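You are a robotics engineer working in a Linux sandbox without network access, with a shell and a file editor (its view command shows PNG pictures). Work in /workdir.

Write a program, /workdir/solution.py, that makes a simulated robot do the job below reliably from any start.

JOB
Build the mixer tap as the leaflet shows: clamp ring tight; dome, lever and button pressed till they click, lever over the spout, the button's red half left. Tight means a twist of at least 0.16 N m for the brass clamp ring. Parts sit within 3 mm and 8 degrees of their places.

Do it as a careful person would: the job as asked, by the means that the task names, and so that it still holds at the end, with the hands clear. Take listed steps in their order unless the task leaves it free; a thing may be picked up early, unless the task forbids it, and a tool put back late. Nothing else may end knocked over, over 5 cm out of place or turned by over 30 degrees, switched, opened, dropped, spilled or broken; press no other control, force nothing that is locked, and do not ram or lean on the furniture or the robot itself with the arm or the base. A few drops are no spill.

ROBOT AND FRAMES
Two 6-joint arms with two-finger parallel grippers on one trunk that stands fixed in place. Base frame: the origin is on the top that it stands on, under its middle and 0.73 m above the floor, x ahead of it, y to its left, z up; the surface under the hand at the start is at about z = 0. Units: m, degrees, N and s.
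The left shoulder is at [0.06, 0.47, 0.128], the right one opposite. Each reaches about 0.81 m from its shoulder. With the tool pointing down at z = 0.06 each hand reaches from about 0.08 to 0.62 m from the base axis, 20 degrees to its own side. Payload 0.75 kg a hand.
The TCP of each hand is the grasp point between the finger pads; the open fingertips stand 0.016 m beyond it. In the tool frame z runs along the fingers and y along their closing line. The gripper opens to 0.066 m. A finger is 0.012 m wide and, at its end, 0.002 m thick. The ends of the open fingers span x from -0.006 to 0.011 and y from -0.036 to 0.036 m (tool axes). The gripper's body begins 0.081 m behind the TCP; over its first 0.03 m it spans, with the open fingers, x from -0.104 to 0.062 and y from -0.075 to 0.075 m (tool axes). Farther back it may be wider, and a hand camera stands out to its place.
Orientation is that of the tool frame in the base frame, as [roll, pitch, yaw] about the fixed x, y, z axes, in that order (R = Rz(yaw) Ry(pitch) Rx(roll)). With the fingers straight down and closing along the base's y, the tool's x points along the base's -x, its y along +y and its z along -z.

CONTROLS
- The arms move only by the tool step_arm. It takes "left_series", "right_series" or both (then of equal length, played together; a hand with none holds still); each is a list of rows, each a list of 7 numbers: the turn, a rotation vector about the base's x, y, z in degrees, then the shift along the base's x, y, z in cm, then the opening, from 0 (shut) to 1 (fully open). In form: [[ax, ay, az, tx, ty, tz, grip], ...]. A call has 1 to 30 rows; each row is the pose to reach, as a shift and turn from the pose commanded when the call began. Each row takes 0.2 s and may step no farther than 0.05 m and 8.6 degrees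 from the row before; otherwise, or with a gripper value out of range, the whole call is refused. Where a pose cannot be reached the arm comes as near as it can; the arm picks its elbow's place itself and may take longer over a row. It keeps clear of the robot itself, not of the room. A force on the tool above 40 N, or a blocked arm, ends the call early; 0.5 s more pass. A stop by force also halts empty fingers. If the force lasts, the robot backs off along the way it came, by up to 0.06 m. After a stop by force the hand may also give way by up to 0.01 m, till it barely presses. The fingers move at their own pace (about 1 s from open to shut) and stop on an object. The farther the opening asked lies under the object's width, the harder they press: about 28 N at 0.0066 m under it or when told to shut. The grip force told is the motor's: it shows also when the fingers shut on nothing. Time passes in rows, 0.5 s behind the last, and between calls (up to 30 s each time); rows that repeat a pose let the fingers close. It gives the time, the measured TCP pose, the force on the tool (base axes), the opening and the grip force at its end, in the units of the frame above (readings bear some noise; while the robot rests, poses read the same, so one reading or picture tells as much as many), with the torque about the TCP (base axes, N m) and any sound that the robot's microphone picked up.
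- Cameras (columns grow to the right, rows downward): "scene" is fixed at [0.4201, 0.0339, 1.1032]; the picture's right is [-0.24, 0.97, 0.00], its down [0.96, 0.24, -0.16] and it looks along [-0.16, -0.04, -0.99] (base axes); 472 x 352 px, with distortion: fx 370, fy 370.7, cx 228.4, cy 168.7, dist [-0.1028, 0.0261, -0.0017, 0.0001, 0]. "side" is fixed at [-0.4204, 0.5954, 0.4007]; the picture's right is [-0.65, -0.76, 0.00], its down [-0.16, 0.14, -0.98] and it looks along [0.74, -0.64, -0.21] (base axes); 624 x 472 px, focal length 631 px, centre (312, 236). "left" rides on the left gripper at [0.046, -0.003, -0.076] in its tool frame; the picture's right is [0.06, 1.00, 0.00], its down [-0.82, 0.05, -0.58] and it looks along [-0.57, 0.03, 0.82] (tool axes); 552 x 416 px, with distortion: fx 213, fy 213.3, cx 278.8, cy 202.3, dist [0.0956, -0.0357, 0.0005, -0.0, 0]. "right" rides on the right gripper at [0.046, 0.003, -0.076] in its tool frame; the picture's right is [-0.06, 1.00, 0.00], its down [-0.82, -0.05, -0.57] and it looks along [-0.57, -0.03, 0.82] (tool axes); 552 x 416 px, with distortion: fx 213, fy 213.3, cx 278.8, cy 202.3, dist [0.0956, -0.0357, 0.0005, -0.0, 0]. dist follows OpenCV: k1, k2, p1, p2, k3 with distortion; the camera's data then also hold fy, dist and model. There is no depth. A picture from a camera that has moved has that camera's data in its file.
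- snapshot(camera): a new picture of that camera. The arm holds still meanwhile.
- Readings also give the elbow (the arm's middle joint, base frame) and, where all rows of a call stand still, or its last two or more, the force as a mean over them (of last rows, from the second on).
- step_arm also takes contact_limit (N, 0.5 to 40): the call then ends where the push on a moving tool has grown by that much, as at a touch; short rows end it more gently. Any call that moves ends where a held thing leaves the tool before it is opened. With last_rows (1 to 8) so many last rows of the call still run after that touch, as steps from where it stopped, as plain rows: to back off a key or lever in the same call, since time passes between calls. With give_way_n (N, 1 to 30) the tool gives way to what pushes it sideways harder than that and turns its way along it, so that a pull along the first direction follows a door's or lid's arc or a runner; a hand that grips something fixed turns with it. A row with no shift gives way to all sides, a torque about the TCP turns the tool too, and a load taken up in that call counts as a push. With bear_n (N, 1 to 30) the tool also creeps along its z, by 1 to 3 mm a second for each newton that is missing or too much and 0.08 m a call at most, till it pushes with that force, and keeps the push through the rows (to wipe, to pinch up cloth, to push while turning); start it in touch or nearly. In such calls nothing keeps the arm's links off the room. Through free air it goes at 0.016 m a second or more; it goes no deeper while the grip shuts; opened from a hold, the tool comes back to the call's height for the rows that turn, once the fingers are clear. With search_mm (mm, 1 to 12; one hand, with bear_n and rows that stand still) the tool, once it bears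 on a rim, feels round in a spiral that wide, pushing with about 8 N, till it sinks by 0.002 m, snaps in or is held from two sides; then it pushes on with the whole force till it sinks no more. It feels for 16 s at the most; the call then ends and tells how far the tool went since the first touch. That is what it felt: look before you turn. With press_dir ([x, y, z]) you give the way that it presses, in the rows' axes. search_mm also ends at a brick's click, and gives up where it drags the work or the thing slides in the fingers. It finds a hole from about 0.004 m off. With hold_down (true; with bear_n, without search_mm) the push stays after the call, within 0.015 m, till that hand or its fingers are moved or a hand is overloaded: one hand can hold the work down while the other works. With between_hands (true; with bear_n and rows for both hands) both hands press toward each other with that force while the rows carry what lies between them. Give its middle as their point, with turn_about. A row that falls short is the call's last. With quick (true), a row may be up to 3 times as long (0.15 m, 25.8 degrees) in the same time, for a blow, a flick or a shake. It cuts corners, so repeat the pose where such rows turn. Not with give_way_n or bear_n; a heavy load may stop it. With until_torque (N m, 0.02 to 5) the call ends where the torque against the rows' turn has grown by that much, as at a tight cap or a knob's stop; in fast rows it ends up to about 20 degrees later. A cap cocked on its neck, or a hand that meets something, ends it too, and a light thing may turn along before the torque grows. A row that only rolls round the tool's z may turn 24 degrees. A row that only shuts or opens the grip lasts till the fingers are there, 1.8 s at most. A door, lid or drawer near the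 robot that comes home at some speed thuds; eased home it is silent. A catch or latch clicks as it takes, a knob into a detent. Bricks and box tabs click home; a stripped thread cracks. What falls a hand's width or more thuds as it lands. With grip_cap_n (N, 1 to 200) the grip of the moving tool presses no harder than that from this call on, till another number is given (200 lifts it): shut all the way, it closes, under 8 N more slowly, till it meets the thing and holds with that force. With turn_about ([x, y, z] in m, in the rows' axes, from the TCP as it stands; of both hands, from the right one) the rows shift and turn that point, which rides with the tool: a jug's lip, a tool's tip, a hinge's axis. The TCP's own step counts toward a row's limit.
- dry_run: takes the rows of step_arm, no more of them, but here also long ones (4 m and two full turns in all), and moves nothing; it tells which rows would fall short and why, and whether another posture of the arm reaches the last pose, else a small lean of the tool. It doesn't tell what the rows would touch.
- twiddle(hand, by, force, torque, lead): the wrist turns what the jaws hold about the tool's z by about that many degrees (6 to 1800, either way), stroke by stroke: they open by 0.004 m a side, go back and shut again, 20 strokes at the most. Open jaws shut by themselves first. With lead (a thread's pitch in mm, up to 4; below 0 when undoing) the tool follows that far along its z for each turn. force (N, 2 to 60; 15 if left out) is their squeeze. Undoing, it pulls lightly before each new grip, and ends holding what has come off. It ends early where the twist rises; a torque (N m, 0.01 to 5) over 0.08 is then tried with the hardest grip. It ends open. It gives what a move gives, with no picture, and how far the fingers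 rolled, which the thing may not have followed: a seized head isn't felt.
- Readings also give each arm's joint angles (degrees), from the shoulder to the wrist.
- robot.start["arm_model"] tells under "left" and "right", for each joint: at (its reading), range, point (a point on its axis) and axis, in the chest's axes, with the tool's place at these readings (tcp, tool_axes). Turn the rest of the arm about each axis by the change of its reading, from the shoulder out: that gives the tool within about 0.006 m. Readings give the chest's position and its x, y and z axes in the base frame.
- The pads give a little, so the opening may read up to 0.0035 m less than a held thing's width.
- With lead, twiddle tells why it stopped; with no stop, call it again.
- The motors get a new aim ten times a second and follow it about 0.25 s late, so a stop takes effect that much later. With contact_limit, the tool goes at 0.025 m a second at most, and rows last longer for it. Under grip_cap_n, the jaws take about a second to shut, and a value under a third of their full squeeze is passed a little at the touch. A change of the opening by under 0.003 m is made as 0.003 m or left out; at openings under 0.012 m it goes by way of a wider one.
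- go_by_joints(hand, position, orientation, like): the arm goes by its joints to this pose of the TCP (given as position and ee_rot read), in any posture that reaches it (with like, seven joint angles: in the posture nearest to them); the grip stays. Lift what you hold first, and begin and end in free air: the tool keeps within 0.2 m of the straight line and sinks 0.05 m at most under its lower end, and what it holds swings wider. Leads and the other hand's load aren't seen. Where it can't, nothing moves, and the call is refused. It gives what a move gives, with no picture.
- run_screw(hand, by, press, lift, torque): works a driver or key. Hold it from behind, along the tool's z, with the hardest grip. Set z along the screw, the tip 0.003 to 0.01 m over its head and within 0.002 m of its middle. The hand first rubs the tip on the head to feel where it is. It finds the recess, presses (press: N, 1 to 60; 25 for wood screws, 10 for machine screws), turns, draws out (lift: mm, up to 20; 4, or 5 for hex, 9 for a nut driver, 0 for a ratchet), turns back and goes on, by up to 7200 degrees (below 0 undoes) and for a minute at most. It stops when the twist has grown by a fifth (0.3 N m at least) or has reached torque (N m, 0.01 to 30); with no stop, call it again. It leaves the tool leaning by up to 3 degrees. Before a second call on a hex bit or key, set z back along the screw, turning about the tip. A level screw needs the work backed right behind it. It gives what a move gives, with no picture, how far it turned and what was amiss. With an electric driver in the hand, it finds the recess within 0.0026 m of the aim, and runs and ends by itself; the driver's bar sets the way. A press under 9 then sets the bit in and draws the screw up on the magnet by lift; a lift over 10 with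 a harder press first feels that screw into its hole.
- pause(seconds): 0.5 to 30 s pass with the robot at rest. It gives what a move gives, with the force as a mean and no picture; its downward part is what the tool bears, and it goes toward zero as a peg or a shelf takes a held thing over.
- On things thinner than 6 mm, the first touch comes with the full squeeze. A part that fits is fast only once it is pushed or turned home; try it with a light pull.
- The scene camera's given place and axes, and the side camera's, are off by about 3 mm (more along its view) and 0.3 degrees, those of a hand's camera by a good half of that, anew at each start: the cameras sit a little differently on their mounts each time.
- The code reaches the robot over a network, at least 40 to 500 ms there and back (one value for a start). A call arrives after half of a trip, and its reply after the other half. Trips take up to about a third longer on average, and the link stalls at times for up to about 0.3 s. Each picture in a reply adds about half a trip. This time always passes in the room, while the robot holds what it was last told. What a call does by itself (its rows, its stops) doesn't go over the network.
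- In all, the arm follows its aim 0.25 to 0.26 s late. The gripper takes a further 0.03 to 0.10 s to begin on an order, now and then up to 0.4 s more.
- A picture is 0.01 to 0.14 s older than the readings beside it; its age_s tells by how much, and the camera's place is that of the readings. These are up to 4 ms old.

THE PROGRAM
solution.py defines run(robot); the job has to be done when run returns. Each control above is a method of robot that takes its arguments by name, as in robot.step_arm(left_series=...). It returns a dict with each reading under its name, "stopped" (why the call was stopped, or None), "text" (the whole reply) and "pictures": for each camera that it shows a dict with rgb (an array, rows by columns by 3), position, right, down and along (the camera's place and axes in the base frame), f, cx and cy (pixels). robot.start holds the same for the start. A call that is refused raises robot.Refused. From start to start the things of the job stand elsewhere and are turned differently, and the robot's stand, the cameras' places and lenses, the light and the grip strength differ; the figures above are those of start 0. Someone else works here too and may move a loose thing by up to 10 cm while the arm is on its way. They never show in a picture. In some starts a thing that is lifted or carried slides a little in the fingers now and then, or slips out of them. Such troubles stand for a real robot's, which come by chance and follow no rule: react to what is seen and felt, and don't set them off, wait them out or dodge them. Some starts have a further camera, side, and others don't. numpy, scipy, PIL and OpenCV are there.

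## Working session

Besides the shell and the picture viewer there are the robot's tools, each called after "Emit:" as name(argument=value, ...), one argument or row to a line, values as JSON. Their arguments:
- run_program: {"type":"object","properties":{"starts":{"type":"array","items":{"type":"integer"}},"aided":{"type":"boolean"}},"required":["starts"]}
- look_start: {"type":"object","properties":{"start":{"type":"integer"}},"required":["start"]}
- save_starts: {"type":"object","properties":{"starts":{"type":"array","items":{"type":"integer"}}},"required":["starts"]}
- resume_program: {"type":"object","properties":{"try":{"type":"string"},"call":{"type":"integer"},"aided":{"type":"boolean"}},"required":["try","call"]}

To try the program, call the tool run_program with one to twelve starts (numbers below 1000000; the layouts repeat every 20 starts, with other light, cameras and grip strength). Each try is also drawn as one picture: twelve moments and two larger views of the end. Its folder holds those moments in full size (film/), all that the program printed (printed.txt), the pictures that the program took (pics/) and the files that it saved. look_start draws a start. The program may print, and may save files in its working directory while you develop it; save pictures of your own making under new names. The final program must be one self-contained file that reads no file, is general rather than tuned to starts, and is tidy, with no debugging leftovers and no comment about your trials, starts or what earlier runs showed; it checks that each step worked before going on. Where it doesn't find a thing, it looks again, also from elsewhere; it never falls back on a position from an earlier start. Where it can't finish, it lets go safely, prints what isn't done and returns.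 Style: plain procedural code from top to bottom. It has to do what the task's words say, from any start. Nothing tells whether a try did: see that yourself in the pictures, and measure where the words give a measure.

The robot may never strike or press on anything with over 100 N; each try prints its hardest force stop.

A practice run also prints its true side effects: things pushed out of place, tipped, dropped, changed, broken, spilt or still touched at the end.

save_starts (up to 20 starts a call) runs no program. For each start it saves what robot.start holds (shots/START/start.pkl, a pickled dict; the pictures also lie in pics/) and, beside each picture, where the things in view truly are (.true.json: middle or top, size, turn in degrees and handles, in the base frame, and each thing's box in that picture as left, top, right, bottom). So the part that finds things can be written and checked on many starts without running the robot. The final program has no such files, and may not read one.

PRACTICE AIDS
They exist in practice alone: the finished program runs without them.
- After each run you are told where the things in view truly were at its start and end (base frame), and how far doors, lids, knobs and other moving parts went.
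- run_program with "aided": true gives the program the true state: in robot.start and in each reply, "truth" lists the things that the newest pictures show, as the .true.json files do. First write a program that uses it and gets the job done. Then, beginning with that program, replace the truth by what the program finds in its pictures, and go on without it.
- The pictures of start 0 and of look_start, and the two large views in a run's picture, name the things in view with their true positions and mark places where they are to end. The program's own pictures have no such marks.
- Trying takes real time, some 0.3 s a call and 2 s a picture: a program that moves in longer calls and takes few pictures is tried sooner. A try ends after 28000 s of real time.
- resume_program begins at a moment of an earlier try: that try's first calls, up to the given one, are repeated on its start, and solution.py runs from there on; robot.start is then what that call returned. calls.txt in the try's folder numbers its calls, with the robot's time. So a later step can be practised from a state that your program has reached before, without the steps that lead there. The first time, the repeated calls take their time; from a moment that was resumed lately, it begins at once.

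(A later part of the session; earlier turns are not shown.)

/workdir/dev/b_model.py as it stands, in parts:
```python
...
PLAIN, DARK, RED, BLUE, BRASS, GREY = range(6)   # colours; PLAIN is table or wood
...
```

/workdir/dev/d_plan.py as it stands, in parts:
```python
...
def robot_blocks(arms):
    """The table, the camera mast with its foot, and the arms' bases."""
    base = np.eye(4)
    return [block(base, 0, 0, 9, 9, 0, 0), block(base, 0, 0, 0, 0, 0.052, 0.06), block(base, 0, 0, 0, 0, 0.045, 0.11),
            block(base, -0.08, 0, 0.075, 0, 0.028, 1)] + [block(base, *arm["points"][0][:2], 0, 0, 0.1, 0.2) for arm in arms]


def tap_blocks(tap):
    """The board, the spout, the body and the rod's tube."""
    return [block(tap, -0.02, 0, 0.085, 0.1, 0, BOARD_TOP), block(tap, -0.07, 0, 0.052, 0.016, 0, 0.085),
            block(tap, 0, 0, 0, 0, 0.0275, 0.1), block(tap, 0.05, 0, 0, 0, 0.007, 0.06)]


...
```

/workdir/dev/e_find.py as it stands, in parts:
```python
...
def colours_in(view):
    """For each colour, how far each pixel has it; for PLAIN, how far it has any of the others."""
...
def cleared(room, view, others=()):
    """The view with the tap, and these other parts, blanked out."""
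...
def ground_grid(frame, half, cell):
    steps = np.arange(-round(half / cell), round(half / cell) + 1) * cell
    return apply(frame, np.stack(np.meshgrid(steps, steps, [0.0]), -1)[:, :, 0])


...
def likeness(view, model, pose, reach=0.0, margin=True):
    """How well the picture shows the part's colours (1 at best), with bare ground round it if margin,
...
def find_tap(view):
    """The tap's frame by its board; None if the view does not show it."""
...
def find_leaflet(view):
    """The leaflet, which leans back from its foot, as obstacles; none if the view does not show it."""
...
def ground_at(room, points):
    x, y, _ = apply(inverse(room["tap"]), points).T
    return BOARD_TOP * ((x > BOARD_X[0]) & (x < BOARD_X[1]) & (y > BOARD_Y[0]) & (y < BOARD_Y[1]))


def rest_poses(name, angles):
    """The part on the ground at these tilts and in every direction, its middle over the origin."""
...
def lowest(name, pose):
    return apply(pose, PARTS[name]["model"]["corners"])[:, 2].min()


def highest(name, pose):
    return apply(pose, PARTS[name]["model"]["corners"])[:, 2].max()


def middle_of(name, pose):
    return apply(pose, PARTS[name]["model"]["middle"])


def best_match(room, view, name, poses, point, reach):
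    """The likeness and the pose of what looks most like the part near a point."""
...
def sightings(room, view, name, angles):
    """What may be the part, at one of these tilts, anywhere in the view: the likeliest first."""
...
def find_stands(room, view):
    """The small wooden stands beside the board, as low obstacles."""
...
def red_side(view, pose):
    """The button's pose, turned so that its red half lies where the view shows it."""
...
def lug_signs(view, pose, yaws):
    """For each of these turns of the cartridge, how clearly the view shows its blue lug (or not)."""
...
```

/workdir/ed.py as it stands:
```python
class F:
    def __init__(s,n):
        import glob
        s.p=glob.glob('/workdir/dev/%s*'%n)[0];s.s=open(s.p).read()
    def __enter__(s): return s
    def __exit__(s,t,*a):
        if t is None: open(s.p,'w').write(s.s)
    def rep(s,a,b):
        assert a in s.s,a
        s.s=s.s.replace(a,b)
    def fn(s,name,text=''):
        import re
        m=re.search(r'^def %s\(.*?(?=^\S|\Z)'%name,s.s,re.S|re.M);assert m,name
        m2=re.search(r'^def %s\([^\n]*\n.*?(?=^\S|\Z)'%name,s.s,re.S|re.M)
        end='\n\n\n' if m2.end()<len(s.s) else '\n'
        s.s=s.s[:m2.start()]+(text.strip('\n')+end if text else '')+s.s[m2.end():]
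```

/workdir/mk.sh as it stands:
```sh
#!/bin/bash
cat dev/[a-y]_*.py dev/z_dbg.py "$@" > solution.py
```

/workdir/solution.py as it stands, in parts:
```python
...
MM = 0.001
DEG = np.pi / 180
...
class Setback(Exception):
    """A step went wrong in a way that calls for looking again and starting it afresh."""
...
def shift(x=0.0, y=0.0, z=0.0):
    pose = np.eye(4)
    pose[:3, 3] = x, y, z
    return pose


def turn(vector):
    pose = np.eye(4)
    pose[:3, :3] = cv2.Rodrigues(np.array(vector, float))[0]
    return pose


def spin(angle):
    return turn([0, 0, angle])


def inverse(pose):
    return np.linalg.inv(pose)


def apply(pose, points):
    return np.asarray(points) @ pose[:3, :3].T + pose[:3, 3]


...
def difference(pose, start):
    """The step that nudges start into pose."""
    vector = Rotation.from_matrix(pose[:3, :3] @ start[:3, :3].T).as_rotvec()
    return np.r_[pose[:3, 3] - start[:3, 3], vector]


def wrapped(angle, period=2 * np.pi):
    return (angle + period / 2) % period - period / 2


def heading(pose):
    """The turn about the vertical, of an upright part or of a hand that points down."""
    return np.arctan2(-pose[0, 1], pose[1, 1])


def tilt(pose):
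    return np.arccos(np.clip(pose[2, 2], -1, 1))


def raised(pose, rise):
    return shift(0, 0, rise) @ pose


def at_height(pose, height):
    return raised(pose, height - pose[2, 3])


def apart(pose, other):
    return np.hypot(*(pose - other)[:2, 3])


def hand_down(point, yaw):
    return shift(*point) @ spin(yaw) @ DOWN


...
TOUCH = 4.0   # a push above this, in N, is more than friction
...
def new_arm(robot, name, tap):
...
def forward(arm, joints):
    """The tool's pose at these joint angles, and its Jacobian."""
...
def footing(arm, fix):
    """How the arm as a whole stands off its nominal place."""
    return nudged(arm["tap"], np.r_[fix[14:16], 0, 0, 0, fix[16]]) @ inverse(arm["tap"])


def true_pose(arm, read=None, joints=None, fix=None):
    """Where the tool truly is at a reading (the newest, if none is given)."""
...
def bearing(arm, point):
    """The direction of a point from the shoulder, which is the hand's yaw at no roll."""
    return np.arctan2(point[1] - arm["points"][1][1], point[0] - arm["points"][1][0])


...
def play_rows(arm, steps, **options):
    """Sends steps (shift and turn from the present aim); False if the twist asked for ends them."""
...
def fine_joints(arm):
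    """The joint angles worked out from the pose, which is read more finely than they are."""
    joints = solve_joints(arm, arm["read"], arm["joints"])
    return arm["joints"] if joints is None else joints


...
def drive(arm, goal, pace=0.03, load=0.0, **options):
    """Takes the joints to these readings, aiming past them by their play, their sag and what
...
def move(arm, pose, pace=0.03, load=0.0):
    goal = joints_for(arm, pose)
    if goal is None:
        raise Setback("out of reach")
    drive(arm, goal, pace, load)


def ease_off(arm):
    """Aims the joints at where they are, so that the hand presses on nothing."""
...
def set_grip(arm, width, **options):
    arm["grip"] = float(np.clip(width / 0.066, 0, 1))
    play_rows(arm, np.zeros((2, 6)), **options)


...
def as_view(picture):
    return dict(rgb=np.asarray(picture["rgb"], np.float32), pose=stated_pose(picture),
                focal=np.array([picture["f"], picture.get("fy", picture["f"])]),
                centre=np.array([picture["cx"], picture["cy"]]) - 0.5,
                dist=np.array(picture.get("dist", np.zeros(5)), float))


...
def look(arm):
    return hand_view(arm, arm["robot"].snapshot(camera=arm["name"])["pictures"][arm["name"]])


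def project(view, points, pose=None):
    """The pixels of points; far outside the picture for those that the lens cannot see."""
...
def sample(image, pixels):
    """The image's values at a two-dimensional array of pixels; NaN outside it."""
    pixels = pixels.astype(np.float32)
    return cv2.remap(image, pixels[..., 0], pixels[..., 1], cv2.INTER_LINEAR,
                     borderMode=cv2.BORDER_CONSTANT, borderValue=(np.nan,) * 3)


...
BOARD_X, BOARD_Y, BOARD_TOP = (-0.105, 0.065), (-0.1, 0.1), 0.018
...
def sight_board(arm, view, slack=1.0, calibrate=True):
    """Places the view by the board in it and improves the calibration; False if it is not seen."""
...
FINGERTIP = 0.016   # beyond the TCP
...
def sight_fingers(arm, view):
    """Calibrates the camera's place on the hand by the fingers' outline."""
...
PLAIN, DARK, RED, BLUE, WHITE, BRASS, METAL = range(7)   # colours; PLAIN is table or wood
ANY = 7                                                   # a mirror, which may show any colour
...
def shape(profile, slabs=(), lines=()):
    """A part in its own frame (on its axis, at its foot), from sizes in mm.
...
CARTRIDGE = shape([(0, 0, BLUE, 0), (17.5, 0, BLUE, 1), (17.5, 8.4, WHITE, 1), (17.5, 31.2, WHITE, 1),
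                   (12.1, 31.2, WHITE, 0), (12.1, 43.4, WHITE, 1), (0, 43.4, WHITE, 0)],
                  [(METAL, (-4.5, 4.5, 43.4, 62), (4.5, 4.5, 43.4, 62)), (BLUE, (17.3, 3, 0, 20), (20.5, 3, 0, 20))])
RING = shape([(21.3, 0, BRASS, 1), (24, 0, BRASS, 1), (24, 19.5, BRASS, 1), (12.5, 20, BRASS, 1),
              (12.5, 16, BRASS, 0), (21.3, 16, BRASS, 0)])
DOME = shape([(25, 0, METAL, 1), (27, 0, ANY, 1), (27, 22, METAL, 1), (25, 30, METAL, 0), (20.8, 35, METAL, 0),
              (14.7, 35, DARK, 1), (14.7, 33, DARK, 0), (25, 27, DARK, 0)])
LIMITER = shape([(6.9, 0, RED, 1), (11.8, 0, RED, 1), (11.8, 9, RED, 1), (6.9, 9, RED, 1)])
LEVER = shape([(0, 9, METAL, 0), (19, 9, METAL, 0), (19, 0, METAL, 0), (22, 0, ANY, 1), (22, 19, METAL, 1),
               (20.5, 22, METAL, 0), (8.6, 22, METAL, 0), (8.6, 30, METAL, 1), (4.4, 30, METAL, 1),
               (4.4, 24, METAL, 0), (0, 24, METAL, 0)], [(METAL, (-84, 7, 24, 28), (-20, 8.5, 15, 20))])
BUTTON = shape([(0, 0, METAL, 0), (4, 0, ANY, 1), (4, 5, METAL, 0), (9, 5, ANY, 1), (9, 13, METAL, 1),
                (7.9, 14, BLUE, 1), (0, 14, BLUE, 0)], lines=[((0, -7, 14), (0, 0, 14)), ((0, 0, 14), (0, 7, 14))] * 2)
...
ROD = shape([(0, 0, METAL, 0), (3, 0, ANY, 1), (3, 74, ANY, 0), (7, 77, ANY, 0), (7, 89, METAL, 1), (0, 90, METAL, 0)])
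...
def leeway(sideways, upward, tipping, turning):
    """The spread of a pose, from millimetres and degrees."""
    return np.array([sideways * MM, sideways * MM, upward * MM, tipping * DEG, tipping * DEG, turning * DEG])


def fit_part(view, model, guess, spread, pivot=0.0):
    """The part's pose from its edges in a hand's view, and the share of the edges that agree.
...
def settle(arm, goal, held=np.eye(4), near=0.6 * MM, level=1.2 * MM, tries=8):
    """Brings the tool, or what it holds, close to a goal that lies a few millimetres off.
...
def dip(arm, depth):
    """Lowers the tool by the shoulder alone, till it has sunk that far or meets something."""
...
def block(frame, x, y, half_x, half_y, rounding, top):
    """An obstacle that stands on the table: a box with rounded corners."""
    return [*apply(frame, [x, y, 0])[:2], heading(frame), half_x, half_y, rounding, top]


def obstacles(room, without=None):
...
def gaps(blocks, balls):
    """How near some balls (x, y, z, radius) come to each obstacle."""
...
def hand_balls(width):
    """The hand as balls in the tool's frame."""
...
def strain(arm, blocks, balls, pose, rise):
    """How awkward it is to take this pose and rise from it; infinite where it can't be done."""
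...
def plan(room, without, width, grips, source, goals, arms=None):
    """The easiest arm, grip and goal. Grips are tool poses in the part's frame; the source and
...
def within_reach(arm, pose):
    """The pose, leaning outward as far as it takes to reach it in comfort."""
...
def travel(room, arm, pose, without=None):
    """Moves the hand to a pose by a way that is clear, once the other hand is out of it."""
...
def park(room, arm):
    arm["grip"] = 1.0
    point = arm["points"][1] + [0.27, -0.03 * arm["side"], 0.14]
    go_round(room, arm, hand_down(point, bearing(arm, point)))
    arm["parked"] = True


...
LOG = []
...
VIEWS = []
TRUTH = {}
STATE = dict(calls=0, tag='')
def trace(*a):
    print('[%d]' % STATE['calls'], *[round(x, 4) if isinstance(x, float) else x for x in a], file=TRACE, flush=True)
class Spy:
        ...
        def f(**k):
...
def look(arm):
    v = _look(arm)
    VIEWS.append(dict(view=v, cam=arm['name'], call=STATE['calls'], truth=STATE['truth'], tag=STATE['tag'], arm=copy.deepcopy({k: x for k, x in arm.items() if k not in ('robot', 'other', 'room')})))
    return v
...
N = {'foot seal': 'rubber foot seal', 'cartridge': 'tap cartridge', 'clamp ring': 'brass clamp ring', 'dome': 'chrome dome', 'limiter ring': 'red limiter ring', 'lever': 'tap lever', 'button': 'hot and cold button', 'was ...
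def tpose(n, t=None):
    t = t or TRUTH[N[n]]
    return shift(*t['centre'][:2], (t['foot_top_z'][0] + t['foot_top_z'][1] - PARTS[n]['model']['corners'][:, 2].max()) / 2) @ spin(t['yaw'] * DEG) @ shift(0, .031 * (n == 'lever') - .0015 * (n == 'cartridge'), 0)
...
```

```bash
cd /workdir && cp -r dev old/dev_014 && python3 - <<'EOF'
from ed import F
with F('e_') as f:
    f.rep('120 < (labels','150 < (labels');f.rep('wood[area].mean() > 0.6','wood[area].mean() > 0.8');f.rep('.mean() > 0.35:','.mean() > 0.15:')
with F('c_') as f:
    f.fn('sink','''
def sink(arm, goal, force):
    """Lowers the tool straight to the goal, but only till it pushes with that force or a catch clicks."""
    load, clicks, aside = 0.0, arm["clicks"], np.zeros(2)
    for _ in range(40):
        now = true_pose(arm)
        if now[2, 3] < goal[2, 3] + 1 * MM or arm["push"] > force or arm["clicks"] > clicks or load > force + 15:
            break
        if load == 0 and arm["push"] > TOUCH:
            load = arm["push"] + 4
        aside = np.clip(0.8 * aside + 0.5 * (goal - now)[:2, 3], -6 * MM, 6 * MM) * (load > 0)
        move(arm, shift(*aside) @ at_height(goal, max(goal[2, 3], now[2, 3] - (3 if load else 5) * MM)), 0.002, load)
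        if load and true_pose(arm)[2, 3] > now[2, 3] - 1.5 * MM:
            load += 3
    ease_off(arm)
''')
with F('b_') as f:
    f.s+='''

def best_fit(view, model, guess, spread, other_guesses, wider, pivot=0.0):
    """The fit near the guess, unless a wider search finds a clearly better one."""
    def merit(fit):
        return fit[1] + likeness(view, model, fit[0], margin=False)[0][0]
    near = fit_part(view, model, guess, spread, pivot)
    far = max((fit_part(view, model, other, wider, pivot) for other in other_guesses), key=merit)
    return far if merit(far) > merit(near) + 0.17 else near
'''
EOF
cat > dev/g_steps.py <<'EOF'


# ---------------------------------------------------------------- the parts and how they are handled

def part(model, sure, pad, width, squeeze, over, gate, inside, release, seat, yaw=None, x=0.0, press=None):
    """How a part is handled, from millimetres and newtons.

    sure: the likeness from which it counts as seen. pad, width, squeeze: the height on it, the width and
    the force of the grip. Heights of its foot on the tap: over what is there already, at the gate where it
    has to be lined up, where it is surely inside, where it is let go, and in its seat. yaw, x: its turn
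    (None if it is round) and its place. press: the opening and the height at which fingertips push it home."""
    return dict(model=model, sure=sure, pad=pad * MM, width=width * MM, squeeze=squeeze, over=over * MM,
                gate=gate * MM, inside=inside * MM, release=release * MM, seat=seat * MM, yaw=yaw, x=x * MM,
                press=press and np.array(press) * MM)


PARTS = {
    "foot seal": part(SEAL, 0.62, 7, 34, 6, 112, 112, 113, 108, 82),
    "cartridge": part(CARTRIDGE, 0.6, 52, 9, 60, 119, 119, 106, 90, 90, yaw=-90 * DEG, press=(2, 62)),
    "clamp ring": part(RING, 0.37, 9, 48, 60, 152, 119, 115.5, 111, 106),
    "dome": part(DOME, 0.5, 11, 54, 60, 152, 127, 123.5, 101, 100, press=(33, 35)),
    "limiter ring": part(LIMITER, 0.42, 6.5, 23.5, 20, 152, 152, 148.5, 139, 134),
    "lever": part(LEVER, 0.6, 9, 44, 60, 152, 146, 142.5, 136, 135, yaw=-90 * DEG, press=(9, 30)),
    "button": part(BUTTON, 0.3, 10, 18, 60, 165, 165, 163.5, 159, 159, yaw=-90 * DEG, press=(4, 14)),
    "waste rod": part(ROD, 0.65, 83, 14, 60, 62, 60, 56.5, 42, 18, x=50),
}
CLICKING = ("dome", "lever", "button")
# The parts that go on another part: which, and at what height on it.
GUIDES = {"clamp ring": ("cartridge", 0.043), "button": ("lever", 0.03)}
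PAD = np.array([0.003, 0, 0.012])   # where the fingers touch, in the tool's frame
ALL_ROUND = np.arange(0, 360, 15) * DEG
LEANS = np.array([0, 10, -10, 18, -18, 25, -25, 31, 37]) * DEG
FALLEN = 35 * DEG


def grips_at(height, yaws, leans):
    return [hand_down([0, 0, height], yaw) @ turn([0, -lean, 0]) @ shift(*-PAD) for lean in leans for yaw in yaws]


def grip_yaws(name):
    """From which sides the fingers can take the part: by the flats of a stem, or beside a lever's arm."""
    if name == "cartridge":
        return ALL_ROUND[::6]
    return ALL_ROUND[np.abs(np.sin(ALL_ROUND)) > 0.8] if name == "lever" else ALL_ROUND


def seat_of(room, name, height="seat"):
    spec = PARTS[name]
    return room["tap"] @ shift(spec["x"], 0, spec[height]) @ spin(spec["yaw"] or 0.0)


def turning_of(name):
    """How far, in degrees, a fit may turn the part about its axis."""
    return 5 if name in ("lever", "cartridge") else 0.1


# ---------------------------------------------------------------- looking

def look_at(room, point, distance=0.12, yaws=ALL_ROUND, leans=(0, 18, 35)):
    """A view of a point from the hand that gets there best; and that hand."""
    poses = [hand_down([0, 0, 0], yaw) @ turn([0, -lean * DEG, 0]) @ shift(0.3 * distance, 0, -distance)
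             for lean in leans for yaw in yaws]
    poses = [pose @ shift(-0.02) for pose in poses]
    arm, pose, _ = plan(room, None, 0.066, poses, (shift(*point), 0), [(shift(*point), 0)])
    arm["grip"] = 1.0
    travel(room, arm, shift(*point) @ pose)
    return look(arm), arm


def look_at_tap(arm):
    """A view near the tap, and what has to be added to the hand's pose to match it."""
    view = look(arm)
    sight_board(arm, view)
    return view, view["tool"] @ inverse(true_pose(arm))


def look_from_above(room):
    """The scene camera's view with both hands out of the way."""
    for arm in room["arms"]:
        if not arm["parked"]:
            park(room, arm)
    view = as_view(room["robot"].snapshot(camera="scene")["pictures"]["scene"])
    view["pose"] = room["scene offset"] @ view["pose"]
    return view


def calibrate(room, arm):
    """Has the arm look at its fingers, and at the tap's board from several sides."""
    sight_fingers(arm, look(arm))
    seen = 0
    for x, y, z, yaw in ((-0.02, 0.05, 0.24, 90), (-0.04, 0.04, 0.17, 45), (0, 0.03, 0.17, 135),
                         (0, 0, 0.2, 180), (-0.02, 0.1, 0.16, 90), (0, 0, 0.17, 20)):
        pose = within_reach(arm, room["tap"] @ hand_down([x, y * arm["side"], z], -yaw * arm["side"] * DEG))
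        if np.isfinite(strain(arm, obstacles(room), hand_balls(0.066), pose, 0)):
            travel(room, arm, pose)
            seen += sight_board(arm, look(arm))
    trace("calibrated", seen, arm["fix"][14:16] / MM, arm["fix"][16] / DEG)
    if seen < 3:
        raise Setback("the tap's board is not seen")


def survey(room):
    """Finds the tap, calibrates both arms on it, and notes what stands on the table."""
    scene = look_from_above(room)
    views = [scene] + [as_view(room["robot"].start["pictures"][arm["name"]]) for arm in room["arms"]]
    taps = [find_tap(view) for view in views]
    if all(tap is None for tap in taps):
        raise Setback("the tap is not seen")
    room["tap"][:] = next(tap for tap in taps if tap is not None)
    fixed = robot_blocks(room["arms"])
    room["fixtures"] = fixed + tap_blocks(room["tap"]) + find_leaflet(scene)
    left, right = room["arms"]
    calibrate(room, right)
    room["tap"][:] = inverse(footing(right, right["fix"])) @ room["tap"]
    right["fix"][14:] = 0
    if taps[0] is not None:
        room["scene offset"] = room["tap"] @ inverse(taps[0])
    scene["pose"] = room["scene offset"] @ scene["pose"]
    room["fixtures"] = fixed + tap_blocks(room["tap"]) + find_leaflet(scene)
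    calibrate(room, left)
    room["stands"] = find_stands(room, cleared(room, scene))
    for name in ("clamp ring", "limiter ring", "dome", "lever", "cartridge", "foot seal", "button"):
        for score, pose in sightings(room, cleared(room, scene, room["places"]), name, [0])[:1]:
            trace("survey", name, score, vs(name, pose))
            if score > PARTS[name]["sure"]:
                room["places"][name] = pose
    locate(room, "waste rod")


def refine(view, name, pose):
    """The pose of a part that rests near this pose, perhaps leaning on something; and the edges' share."""
    model = PARTS[name]["model"]
    turning = 5 if FALLEN < tilt(pose) < np.pi - FALLEN else turning_of(name)
    pose, share = best_fit(view, model, pose, leeway((2, 2, 0.3), (0.3, 0.3, turning)), [raised(pose, 0.003)],
                           leeway((3, 3, 4), (12, 12, turning)), model["middle"][2])
    return red_side(view, pose) if name == "button" and tilt(pose) < FALLEN else pose, share


def sight_part(room, view, name, pose):
    """The part's pose in a close view, where it was seen at this pose a moment ago."""
    scores, places = likeness(cleared(room, view), PARTS[name]["model"], pose, 0.012)
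    if lowest(name, pose) < 2 * BOARD_TOP:
        if scores.max() < 0.8 * PARTS[name]["sure"]:
            raise Setback("it has moved")
        pose = shift(*(places[scores.argmax()] - pose[:3, 3])) @ pose
    pose, share = refine(view, name, pose)
    trace("sight", scores.max(), share, vs(name, pose))
    return pose


def inspect(room, name, point):
    """The part's pose if a close look finds it near the point. Notes what stands round it, too."""
    view, spec = look_at(room, point)[0], PARTS[name]
    others = [other for other in list(PARTS)[:-1] if other != name and other not in room["done"]]
    for other in others:
        score, pose = best_match(room, cleared(room, view), other, rest_poses(other, [0]), point, 0.09)
        if score > PARTS[other]["sure"] + 0.15:
            room["places"][other] = pose
    view, found = cleared(room, view, room["places"]), []
    for angle in [0.0, *spec["model"]["rests"]]:
        score, pose = best_match(room, view, name, rest_poses(name, [angle]), point, 0.045)
        if score > spec["sure"] and (name != "waste rod" or angle or in_stand(room, view, pose)):
            pose, share = refine(view, name, pose)
            trace("inspect", name, angle / DEG, score, share, "tilt", tilt(pose) / DEG, vs(name, pose))
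            found.append((score + share + 0.1 * (angle == 0), pose))
    return max(found, key=lambda one: one[0])[1] if found else None


def in_stand(room, view, pose):
    wood = sample(colours_in(view)["wood"], project(view, ground_grid(at_height(pose, STAND_TOP), 0.01, 0.002)))
    return np.nan_to_num(wood).mean() > 0.4 and not ground_at(room, pose[:3, 3])


def leads(room, name, last):
    """Points where the part may be: where it was last, then what the scene camera and the hands see."""
    if name == "waste rod":
        yield from (np.array([*stand[:2], 0.06]) for stand in list(room["stands"]))
    if last is not None:
        yield last
    spots = [np.array([x, y, 0]) for x in (-0.1, 0.1, 0.28, 0.46) for y in (-0.35, -0.14, 0.14, 0.35)]
    spots.sort(key=lambda spot: np.linalg.norm(spot - (0 if last is None else last)))
    for spot in [None] + spots:
        try:
            view = look_from_above(room) if spot is None else look_at(room, spot, 0.21)[0]
        except Setback:
            continue
        view, rests = cleared(room, view, room["places"]), list(PARTS[name]["model"]["rests"])
        if name == "waste rod":
            yield from (np.array([*stand[:2], 0.06]) for stand in find_stands(room, view))
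        for score, pose in sightings(room, view, name, rests + [0] * (name != "waste rod"))[:3]:
            trace("lead", score, pose[:3, 3] / MM)
            if score > 0.85 * PARTS[name]["sure"]:
                yield middle_of(name, pose)


def locate(room, name):
    """Finds the part on the table."""
    last, tried = room["places"].pop(name, None), []
    for point in leads(room, name, None if last is None else middle_of(name, last)):
        if sum(np.linalg.norm(point[:2] - other) < 0.02 for other in tried) > 1:
            continue
        tried.append(point[:2])
        try:
            pose = inspect(room, name, point)
        except Setback:
            continue
        if pose is not None:
            room["places"][name] = pose
            if name == "waste rod" and tilt(pose) < FALLEN:
                stand = shift(*pose[:2, 3]) @ spin(heading(room["tap"]))
                room["stands"] = [one for one in room["stands"] if np.linalg.norm(one[:2] - pose[:2, 3]) > 0.03] \
                    + [block(stand, 0, 0, 0.014, 0.014, 0, STAND_TOP), block(stand, 0, 0, 0.014, 0.024, 0, 0.004)]
            return pose
    raise Setback("it is nowhere to be seen")


def find_lug(room, pose):
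    """The cartridge's pose with its true turn, for which a hand goes round it till the lug shows."""
    turns, yaws = np.arange(0, 360, 3) * DEG, ALL_ROUND
    signs = 0 * turns
    while len(yaws):
        view = look_at(room, middle_of("cartridge", pose), 0.1, yaws, (18, 30))[0]
        pose = room["places"]["cartridge"] = sight_part(room, view, "cartridge", pose)
        signs += ndimage.uniform_filter1d(lug_signs(view, pose, turns), 3, mode="wrap")
        pose = pose @ spin(turns[signs.argmax()] - heading(pose))
        rival = signs[np.abs(wrapped(turns - heading(pose))) > 35 * DEG].max()
        trace("lug", signs.max(), rival, vs("cartridge", pose))
        if signs.max() > max(0.45, rival + 0.35):
            return refine(view, "cartridge", pose)[0]
        yaws = yaws[np.abs(wrapped(yaws - heading(view["tool"]))) > 55 * DEG]
    raise Setback("its lug is not seen")


def sight_on_tap(room, name):
    """The part's pose if it is on the tap, however badly; else None."""
    spec, seat = PARTS[name], seat_of(room, name)
    resting = at_height(seat, spec["release"]) if name in ("foot seal", "clamp ring") else seat
    view, arm = look_at(room, middle_of(name, resting), 0.04 + spec["model"]["middle"][2], leans=(0, -15, 15, -30))
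    sight_board(arm, view)
    view["in the way"] = [(BODY, room["tap"])]
    pose, share = best_fit(view, spec["model"], resting, leeway((0.8, 0.8, 2.5), (1, 1, turning_of(name))),
                           [at_height(seat, z) for z in np.arange(spec["seat"] + 0.003, spec["gate"] + 0.002, 0.005)],
                           leeway((3, 3, 3), (8, 8, 2 * turning_of(name))), spec["model"]["middle"][2])
    pose = red_side(view, pose) if name == "button" else pose
    shown = likeness(view, spec["model"], pose, margin=False)[0][0]
    if name == "lever":
        shown -= likeness(view, LIMITER, room["places"]["limiter ring"], margin=False)[0][0]
    trace("on tap", shown, share, difference(pose, seat) / np.repeat([MM, DEG], 3), vs(name, pose))
    return pose if shown > 0.35 and share > 0.25 else None


# ---------------------------------------------------------------- handling

def take(room, arm, name, grip, width):
    """Picks the part up from where it was seen last, by a grip of that width."""
    spec, pose = PARTS[name], room["places"][name]
    clear = highest(name, pose) - apply(pose @ grip, [0, 0, FINGERTIP])[2]
    arm["grip"] = min(1.0, (width + 0.02) / 0.066)
    travel(room, arm, raised(pose @ grip, clear + 0.035))
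    for above in (clear + 0.008, min(clear, 0.008)):
        pose = room["places"][name] = sight_part(room, look(arm), name, pose)
        move(arm, raised(pose @ grip, above + 0.003), 0.012)
        settle(arm, raised(pose @ grip, above), near=1.2 * MM, level=5 * MM)
    settle(arm, pose @ grip, near=0.9 * MM, tries=5)
    pose = room["places"][name] = sight_part(room, look(arm), name, pose)
    if np.linalg.norm(difference(true_pose(arm), pose @ grip)[:3]) > 0.004:
        raise Setback("the fingers did not get round it")
    held = inverse(true_pose(arm)) @ pose
    held[1, 3] -= apply(held @ grip, PAD)[1]
    set_grip(arm, 0, grip_cap_n=spec["squeeze"])
    arm["held"] = dict(name=name, pose=held, anchor=held, width=width, pad=apply(grip, PAD)[2])
    del room["places"][name]
    check_held(arm)
    rise = 0.045 if lowest(name, pose) < 2 * BOARD_TOP else spec["over"] + 0.012 - pose[2, 3]
    move(arm, raised(true_pose(arm), rise), 0.015)
    sight_held(arm, look(arm))


def check_held(arm):
    if not 0.75 * arm["held"]["width"] - 1 * MM < arm["width"] < arm["held"]["width"] + 4 * MM:
        raise Setback("it is not in the fingers")


def held_pose(arm):
    return true_pose(arm) @ arm["held"]["pose"]


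def sight_held(arm, view):
    """Finds how the part lies in the fingers now."""
    check_held(arm)
    held = arm["held"]
    guess = view["tool"] @ held["anchor"]
    frame = guess @ spin(np.arctan2(-held["anchor"][1, 0], held["anchor"][1, 1]))   # y along the closing line
    turning = 4 if held["name"] == "lever" else 0.1
    pose, share = best_fit(view, PARTS[held["name"]]["model"], guess, leeway((0.7, 0.5, 2), (1, 1.3, turning), frame),
                           [guess, view["tool"] @ held["pose"]], leeway((4, 0.6, 4), (1.5, 8, 2 * turning), frame), held["pad"])
    if held["name"] == "button" and tilt(pose) < FALLEN:
        pose = red_side(view, pose)
    trace("held", share, difference(pose, guess) / np.repeat([MM, DEG], 3), vs(held["name"], pose))
    if share > 0.35:
        held["pose"] = inverse(view["tool"]) @ pose
        if np.any(np.abs(difference(pose, guess)) > np.repeat([3 * MM, 3 * DEG], 3)):
            held["anchor"] = held["pose"]


def line_up(room, arm, goal):
    """Brings the held part to the goal, by the look of both. Gives the goal as the arm reckons it."""
    view, offset = look_at_tap(arm)
    sight_held(arm, view)
    name = arm["held"]["name"]
    if name in GUIDES:
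        guide, height = GUIDES[name]
        view["in the way"] = [(PARTS[name]["model"], view["tool"] @ arm["held"]["pose"]), (BODY, room["tap"])]
        pose, share = fit_part(view, PARTS[guide]["model"], room["places"][guide], leeway((0.8, 0.8, 0.2), (0.1, 0.1, 1)))
        trace("guide", share, difference(pose, room["places"][guide])[:2] / MM, vs(guide, pose))
        pose = pose if share > 0.4 else room["places"][guide]
        goal = shift(*(apply(pose, [0, 0, height]) - room["tap"][:3, 3])[:2]) @ goal
    goal = inverse(offset) @ goal
    if tilt(held_pose(arm)) > 15 * DEG:
        raise Setback("it has turned in the fingers")
    if tilt(held_pose(arm)) > 2.5 * DEG:
        move(arm, raised(goal, 0.005) @ inverse(arm["held"]["pose"]), 0.008)
    settle(arm, goal, arm["held"]["pose"], 0.5 * MM, 2 * MM)
    return goal


def put_on(room, arm, goal):
    """Takes the held part to the tap and lowers it into its place, feeling round where it stands on a rim."""
    held = arm["held"]
    name, spec = held["name"], PARTS[held["name"]]
    travel(room, arm, at_height(goal, spec["over"] + 0.02) @ inverse(held["pose"]))
    sight_held(arm, look_at_tap(arm)[0])
    if spec["over"] > spec["gate"] + 0.01:
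        settle(arm, at_height(goal, spec["over"] + 0.015), held["pose"], 1.5 * MM, 8 * MM)
    move(arm, at_height(goal, spec["gate"] + 0.012) @ inverse(held["pose"]), 0.008)
    settle(arm, at_height(goal, spec["gate"] + 0.006), held["pose"], 1.5 * MM, 3 * MM)
    for x, y in ((0, 0), (0, 0), (1, 0), (-1, 0), (0, 1), (0, -1), (2, 1), (-2, -1), (-1, 2), (1, -2)):
        aim, clicks = line_up(room, arm, shift(x * MM, y * MM) @ at_height(goal, spec["gate"] + 0.003)), arm["clicks"]
        dip(arm, held_pose(arm)[2, 3] - max(spec["release"], spec["gate"] - 0.0055))
        if name == "cartridge":
            sink(arm, at_height(aim, spec["seat"] - 0.004) @ inverse(held["pose"]), 28)
        sight_held(arm, look(arm))
        trace("dip", held_pose(arm)[2, 3], arm["push"])
        if held_pose(arm)[2, 3] < spec["inside"]:
            if name != "button":
                break
            sink(arm, raised(true_pose(arm), -0.008), 30)
            if arm["clicks"] > clicks or held_pose(arm)[2, 3] < spec["seat"] + 0.002:
                break
        settle(arm, raised(aim, 0.002), held["pose"], 2 * MM, 2 * MM)
    else:
        raise Setback("it does not go in")
    if held_pose(arm)[2, 3] > spec["release"] + 0.004 and name != "cartridge":
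        sink(arm, at_height(aim, spec["release"]) @ inverse(held["pose"]), TOUCH)
        trace("sunk", held_pose(arm)[2, 3])
    else:
        ease_off(arm)
    let_go(room, arm)


def let_go(room, arm):
    """Opens the fingers and lifts them clear of the part."""
    name, width = arm["held"]["name"], arm["held"]["width"]
    pose = room["places"][name] = held_pose(arm)
    arm["held"] = None
    set_grip(arm, width + 0.011)
    move(arm, within_reach(arm, at_height(true_pose(arm), highest(name, pose) + 0.032)), 0.012)


def free_places(room, name, pose):
    """This pose of the part at clear spots of the table, turned every way."""
    spots = [np.array([x, y, 0, 0]) for x in np.arange(0.1, 0.5, 0.06) for y in np.arange(-0.36, 0.37, 0.06)]
    blocks = obstacles(room, name)[1:]
    spots.sort(key=lambda spot: -min(gaps(blocks, spot[None]).min(), 0.1) + 0.1 * np.hypot(spot[0] - 0.3, abs(spot[1]) - 0.25))
    return [(shift(*spot[:2]) @ spin(yaw) @ pose, 0.04) for spot in spots[:14] for yaw in ALL_ROUND[::2]]


def put_down(room, arm, goal):
    travel(room, arm, raised(goal, 0.025) @ inverse(arm["held"]["pose"]))
    settle(arm, raised(goal, 0.005), arm["held"]["pose"], 0.01, 2 * MM)
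    dip(arm, held_pose(arm)[2, 3] - goal[2, 3] + 1 * MM)
    let_go(room, arm)


def set_upright(room, name):
    """Takes a fallen part with the hand leaning one way and puts it down leaning the other way. An
    upturned part that cannot be turned far enough in one go is laid on its side."""
    pose, spec = room["places"][name], PARTS[name]
    height, width = (0.025, 0.035) if name == "cartridge" else (spec["pad"] - 0.002 * (spec["pad"] < 0.008), spec["width"])
    yaws = [yaw for yaw in grip_yaws(name) if abs((pose @ spin(yaw))[2, 1]) < 0.3]
    for left in np.array([0, 15, 30, 45, 90]) * DEG:
        options = []
        for sign in (1, -1):
            for yaw in yaws:
                rest = spin(yaw) @ turn([0, sign * left, 0]) @ spin(-yaw) @ shift(0, 0, -height)
                rest = raised(rest, 0.008 * (FALLEN < left < 80 * DEG) - lowest(name, rest))
                options.append((grips_at(height, [yaw], sign * ((tilt(pose) + left) / 2 + np.array([-8, -4, 0, 4, 8]) * DEG)), spin(-yaw) @ rest))
        for grips, rest in options:
            try:
                arm, grip, goal = plan(room, name, min(0.066, width + 0.02), grips, (pose, 0.05), free_places(room, name, rest))
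            except Setback:
                continue
            take(room, arm, name, grip, width)
            return put_down(room, arm, goal)
    raise Setback("no hand can set it upright")


def bring(room, name):
    """Picks the part up and puts it on the tap."""
    spec, pose, seat = PARTS[name], room["places"][name], seat_of(room, name, "release")
    if tilt(pose) < FALLEN:
        grips = grips_at(spec["pad"], grip_yaws(name), LEANS)
        if spec["yaw"] is None:
            pose = room["places"][name] = pose @ spin(heading(seat) - heading(pose))
    else:
        grips = grips_at(spec["pad"], [0, np.pi], np.array([-40, -47, -55, 47, 55]) * DEG)
    goals = [(seat @ spin(yaw), spec["over"] + 0.02 - spec["release"]) for yaw in (ALL_ROUND if spec["yaw"] is None else [0])]
    arm, grip, goal = plan(room, name, min(0.066, spec["width"] + 0.02), grips, (pose, 0.05), goals)
    take(room, arm, name, grip, spec["width"])
    put_on(room, arm, goal)


def press_home(room, name):
    """Pushes the part down with the fingertips, till it clicks or takes the whole force."""
    spec, pose = PARTS[name], room["places"][name]
    width, height = spec["press"]
    upright = shift(*apply(pose, [0, 0, height]))
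    arm, grip, _ = plan(room, name, width, grips_at(0.004, ALL_ROUND, LEANS),
                        (raised(upright, 0.02), 0), [(raised(upright, 0.02), 0)])
    touch = upright @ grip
    arm["grip"] = width / 0.066
    travel(room, arm, at_height(touch, max(touch[2, 3], spec["over"] + 0.01) + 0.02))
    set_grip(arm, width, grip_cap_n=200)
    move(arm, raised(touch, 0.012), 0.01)
    touch = inverse(look_at_tap(arm)[1]) @ touch
    settle(arm, raised(touch, 0.003), level=2 * MM)
    dip(arm, 0.008)
    sink(arm, raised(touch, spec["seat"] - pose[2, 3] - 0.006), 33)
    trace("pressed", true_pose(arm)[2, 3] - touch[2, 3] + pose[2, 3], arm["clicks"])
    move(arm, raised(touch, 0.022), 0.012)


def screw_down(room):
    """Turns the clamp ring clockwise, stroke by stroke; True once it is tight."""
    axis = room["tap"][:3, 3]
    arm = min(room["arms"], key=lambda one: np.linalg.norm(one["points"][1] - axis))
    start = hand_down(axis + [0, 0, 0.131], bearing(arm, axis) + 120 * DEG) @ shift(-1 * MM)
    arm["grip"] = 1.0
    travel(room, arm, within_reach(arm, raised(start, 0.045)), "cartridge")
    clockwise = -np.sign(forward(arm, arm["joints"])[1][5, 5]) * np.eye(6)[5]
    twist = 0.0
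    for _ in range(8):
        move(arm, raised(start, 0.002), 0.012)
        settle(arm, start, near=1 * MM, level=2 * MM)
        set_grip(arm, 0, grip_cap_n=200)
        before = fine_joints(arm)
        if not drive(arm, before + clockwise * 228 * DEG, until_torque=0.2):
            for _ in range(8):
                play_rows(arm, [[0, 0, 0, 0, 0, -k * DEG] for k in (1, 2)])
                twist = max(twist, arm["twist"])
                if twist > 0.36:
                    break
        trace("stroke", (fine_joints(arm) - before) @ clockwise / DEG, twist)
        set_grip(arm, 0.066)
        if twist > 0.26:
            break
    move(arm, within_reach(arm, raised(true_pose(arm), 0.045)), 0.012)
    return twist > 0.26


def recover(room):
    """After a setback: lifts the hand at work, and puts down what it still holds."""
    for arm in room["arms"]:
        if arm["parked"]:
            continue
        ease_off(arm)
        held = arm["held"]
        if held and arm["width"] < 3 * MM:
            room["places"][held["name"]] = raised(held_pose(arm), -lowest(held["name"], held_pose(arm)))
            held = arm["held"] = None
        if not held and arm["grip"] == 0:
            set_grip(arm, arm["width"] + 0.02)
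        pose = true_pose(arm)
        height = 0.2 if apart(pose, room["tap"]) < 0.07 else 0.1
        if held and apart(pose, room["tap"]) < 0.07:
            height = pose[2, 3] + PARTS[held["name"]]["over"] + 0.01 - lowest(held["name"], held_pose(arm))
        if pose[2, 3] < height:
            move(arm, within_reach(arm, at_height(pose, height)), 0.012)
        if held:
            goals = free_places(room, held["name"], np.eye(4))
            put_down(room, arm, plan(room, None, arm["width"] + 0.011, [inverse(held["pose"])], None, goals, [arm])[2])


# ---------------------------------------------------------------- the job

def is_placed(room, name, pose):
    """Whether the part sits on the tap so that it only has to be pressed or screwed home."""
    spec, error = PARTS[name], difference(pose, seat_of(room, name))
    if name == "foot seal":
        return np.hypot(*error[:2]) < 4 * MM
    return np.hypot(*error[:2]) < 3.5 * MM and pose[2, 3] < min(spec["inside"], spec["release"] + 0.012) + 1 * MM \
        and tilt(pose) < 8 * DEG and (spec["yaw"] is None or abs(wrapped(heading(pose) - heading(seat_of(room, name)))) < (6 if name == "button" else 12) * DEG)


def fasten(room, name):
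    """Presses or screws the placed part home; True if it is fast."""
    def clicked():
        return sum(arm["clicks"] for arm in room["arms"]) > CLICKING.index(name)
    if name == "clamp ring":
        return screw_down(room)
    if name == "cartridge" and room["places"][name][2, 3] > PARTS[name]["seat"] + 0.0035:
        press_home(room, name)
        return False
    if name in CLICKING and not clicked():
        press_home(room, name)
        return clicked()
    return True


def fit(room, name):
    """One step of the leaflet. It goes on from whatever it finds till the part is fast; False if it never is."""
    near_tap = False
    for _ in range(16):
        try:
            pose = sight_on_tap(room, name) if near_tap else None
            if pose is None:
                pose = locate(room, name)
                if name == "cartridge" and tilt(pose) < FALLEN:
                    pose = find_lug(room, pose)
            room["places"][name] = pose
            if is_placed(room, name, pose):
                if fasten(room, name):
                    room["places"][name] = at_height(pose, PARTS[name]["seat"])
                    return True
            elif tilt(pose) > FALLEN and name != "waste rod":
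                set_upright(room, name)
            else:
                bring(room, name)
        except (Setback, room["robot"].Refused) as setback:
            print(f"{name}: {setback}")
            trace("SETBACK", name, setback)
            recover(room)
        near_tap = name not in room["places"] or apart(room["places"][name], seat_of(room, name)) < 0.06
    return False


def main(robot):
    tap = np.eye(4)
    arms = [new_arm(robot, name, tap) for name in ("left", "right")]
    room = {"robot": robot, "tap": tap, "arms": arms, "fixtures": robot_blocks(arms), "stands": [], "places": {},
            "done": [], "scene offset": np.eye(4)}
    trace("room", room)
    try:
        survey(room)
        for name in PARTS:
            trace("STEP", name)
            if not fit(room, name):
                break
            room["done"].append(name)
        for arm in arms:
            park(room, arm)
    except (Setback, robot.Refused) as setback:
        print("Stopped:", setback)
    missing = [name for name in PARTS if name not in room["done"]]
    print("Not done: " + ", ".join(missing) if missing else "The tap is built.")
EOF
python3 - <<'EOF'
from ed import F
with F('b_') as f:
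    f.rep('SEAL = shape(','''BODY = shape([(0, 18, ANY, 0), (27.5, 18, ANY, 0), (27.5, 100, GREY, 1), (21, 100, BRASS, 0), (21, 112, BRASS, 1),
              (18, 112, BRASS, 1), (18, 82, BRASS, 0), (0, 82, BRASS, 0)])
SEAL = shape(''')
    f.rep('np.zeros((400, 140)','np.zeros((480, 140)');f.rep('np.clip(rows, 0, 399)','np.clip(rows, 0, 479)')
with F('e_') as f:
    f.rep('ROD_IN_STAND = 0.004   # the height of its foot','ROD_IN_STAND, STAND_TOP = 0.004, 0.034   # the heights of the rod\'s foot and of its stand')
with F('d_') as f:
    f.rep('blocks = list(room["fixtures"])','blocks = room["fixtures"] + room["stands"]')
    f.rep('first = strain(arm, blocks, balls, source[0] @ grip, source[1]) + 0.4 * arm["parked"]','first = 0.4 * arm["parked"] + (strain(arm, blocks, balls, source[0] @ grip, source[1]) if source else 0)')
with F('z_') as f:
    f.rep('''def trace(*a):
''','''def trace(*a):
    if a[0] == 'room': STATE['room'] = a[1]; return
    if a[0] == 'STEP': STATE['tag'] = a[1]; ROOMS[a[1]] = (STATE['calls'], copy.deepcopy({k: ([{p: q for p, q in x.items() if p != 'robot'} for x in v] if k == 'arms' else v) for k, v in STATE['room'].items() if k != 'robot'}))
''')
    f.rep("round(x, 4) if isinstance(x, float)","float('%.3g' % x if abs(x) > .2 else '%.4f' % x) if isinstance(x, (float, np.floating))")
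    f.rep('VIEWS = []','VIEWS = []\nROOMS = {}')
    f.rep('dict(log=LOG, views=VIEWS)','dict(log=LOG, views=VIEWS, rooms=ROOMS)')
    f.rep("for t in r.get('truth') or []: TRUTH[t['name']] = t","for t in r.get('truth') or []: TRUTH[t['name']] = t; FIRST.setdefault(t['name'], t)")
    f.rep("TRUTH = {}","TRUTH = {}\nFIRST = {}")
    f.fn('vs','''
def vs(n, pose):
    t = [t for t in STATE.get('truth') or [] if t['name'] == N[n]]
    if not t or N['waste rod'] not in FIRST: return ''
    rod = FIRST[N['waste rod']]['centre']; tap = shift(rod[0] - .08, rod[1] + .2)
    W = STATE['room']['tap'] @ inverse(tap); t = t[0]
    if t['tilt'] > 30: return 'ERR %s | true tilt %d' % ((apply(pose, PARTS[n]['model']['middle'] + [0, -.031 * (n == 'lever'), 0]) - apply(W, t['centre'])) / MM, t['tilt'])
    T = W @ tpose(n, t); h = shift(*PARTS[n]['model']['middle'])
    return 'ERR %s yaw %.0f | true %s tilt %d' % ((pose @ h - T @ h)[:3, 3] / MM, 0 if PARTS[n]['yaw'] is None else wrapped(heading(pose) - heading(T)) / DEG, (tpose(n, t)[:3, 3] - tap[:3, 3]) / MM, t['tilt'])
''')
EOF
./mk.sh; python3 -c "import ast;ast.parse(open('solution.py').read())"; python3 -m pyflakes solution.py 2>&1 | head
```

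```text
python3.13: No module named pyflakes
```

Emit:
run_program(
  starts=[61,66],
  aided=true,
)

```text
start 61: the program did not end by itself; ended at 2670 s after 981 calls; force stops 0; side effects: none; picture: runs/017_start61/film.png
truly, at the start (base frame, m): rubber foot seal middle [0.534, 0.051, 0.004], turned 113.0 degrees; tap cartridge middle [0.348, 0.382, 0.031], turned 97.0 degrees; red limiter ring middle [0.075, 0.178, 0.005], turned 116.0 degrees; pop-up waste rod middle [0.465, -0.15, 0.049], turned -90.0 degrees; brass clamp ring middle [0.298, 0.276, 0.01], turned -21.0 degrees; chrome dome middle [0.318, -0.115, 0.018], turned 9.0 degrees; tap lever middle [0.466, -0.287, 0.015], turned 71.0 degrees; hot and cold button middle [0.473, -0.094, 0.007], turned -167.0 degrees; mixer tap leaflet middle [0.68, 0.062, 0.133], turned -92.0 degrees
truly, at the end (base frame, m): rubber foot seal middle [0.384, 0.052, 0.095], turned 114.0 degrees; tap cartridge middle [0.348, 0.382, 0.031], turned 97.0 degrees; red limiter ring middle [0.075, 0.178, 0.005], turned 116.0 degrees; pop-up waste rod middle [0.465, -0.15, 0.049], turned -90.0 degrees; brass clamp ring middle [0.298, 0.276, 0.01], turned -21.0 degrees; chrome dome middle [0.318, -0.115, 0.018], turned 9.0 degrees; tap lever middle [0.466, -0.287, 0.015], turned 71.0 degrees; hot and cold button middle [0.473, -0.094, 0.007], turned -167.0 degrees
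foot seal: it is nowhere to be seen
foot seal: it is nowhere to be seen
foot seal: it is nowhere to be seen
foot seal: it is nowhere to be seen
foot seal: it is nowhere to be seen
foot seal: it is nowhere to be seen
foot seal: it is nowhere to be seen
foot seal: it is nowhere to be seen
foot seal: it is nowhere to be seen

start 66: the program ran to its end; ended at 653 s after 410 calls; force stops 0; side effects: none; picture: runs/017_start66/film.png
truly, at the start (base frame, m): rubber foot seal middle [0.238, 0.424, 0.004], turned 43.0 degrees; tap cartridge middle [0.253, 0.278, 0.031], turned 7.0 degrees; red limiter ring middle [0.23, 0.216, 0.005], turned 20.0 degrees; pop-up waste rod middle [0.265, -0.15, 0.049], turned -90.0 degrees; brass clamp ring middle [0.316, 0.006, 0.01], turned -116.0 degrees; chrome dome middle [-0.082, -0.077, 0.018], turned 41.0 degrees; tap lever middle [0.204, -0.343, 0.015], turned 42.0 degrees; hot and cold button middle [0.072, -0.226, 0.007], turned -122.0 degrees; mixer tap leaflet middle [0.481, 0.087, 0.133], turned -90.0 degrees
truly, at the end (base frame, m): rubber foot seal middle [0.185, 0.049, 0.086], turned -30.0 degrees; tap cartridge middle [0.186, 0.05, 0.121], turned -88.0 degrees; red limiter ring middle [0.23, 0.216, 0.005], turned 20.0 degrees; pop-up waste rod middle [0.265, -0.15, 0.049], turned -90.0 degrees; brass clamp ring middle [0.185, 0.05, 0.116], turned -130.0 degrees; chrome dome middle [0.177, 0.061, 0.134], turned 100.0 degrees; tap lever middle [0.204, -0.343, 0.015], turned 42.0 degrees; hot and cold button middle [0.072, -0.226, 0.007], turned -122.0 degrees; mixer tap leaflet middle [0.481, 0.087, 0.133], turned -90.0 degrees
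foot seal: it is not in the fingers
foot seal: it is not in the fingers
dome: it has moved
dome: it has moved
dome: it has moved
dome: it has moved
dome: it has moved
dome: it has moved
dome: it has moved
dome: it has moved
dome: it has moved
dome: it has moved
dome: it has moved
dome: it has moved
dome: it has moved
dome: it has moved
dome: it has moved
Not done: dome, limiter ring, lever, button, waste rod
```

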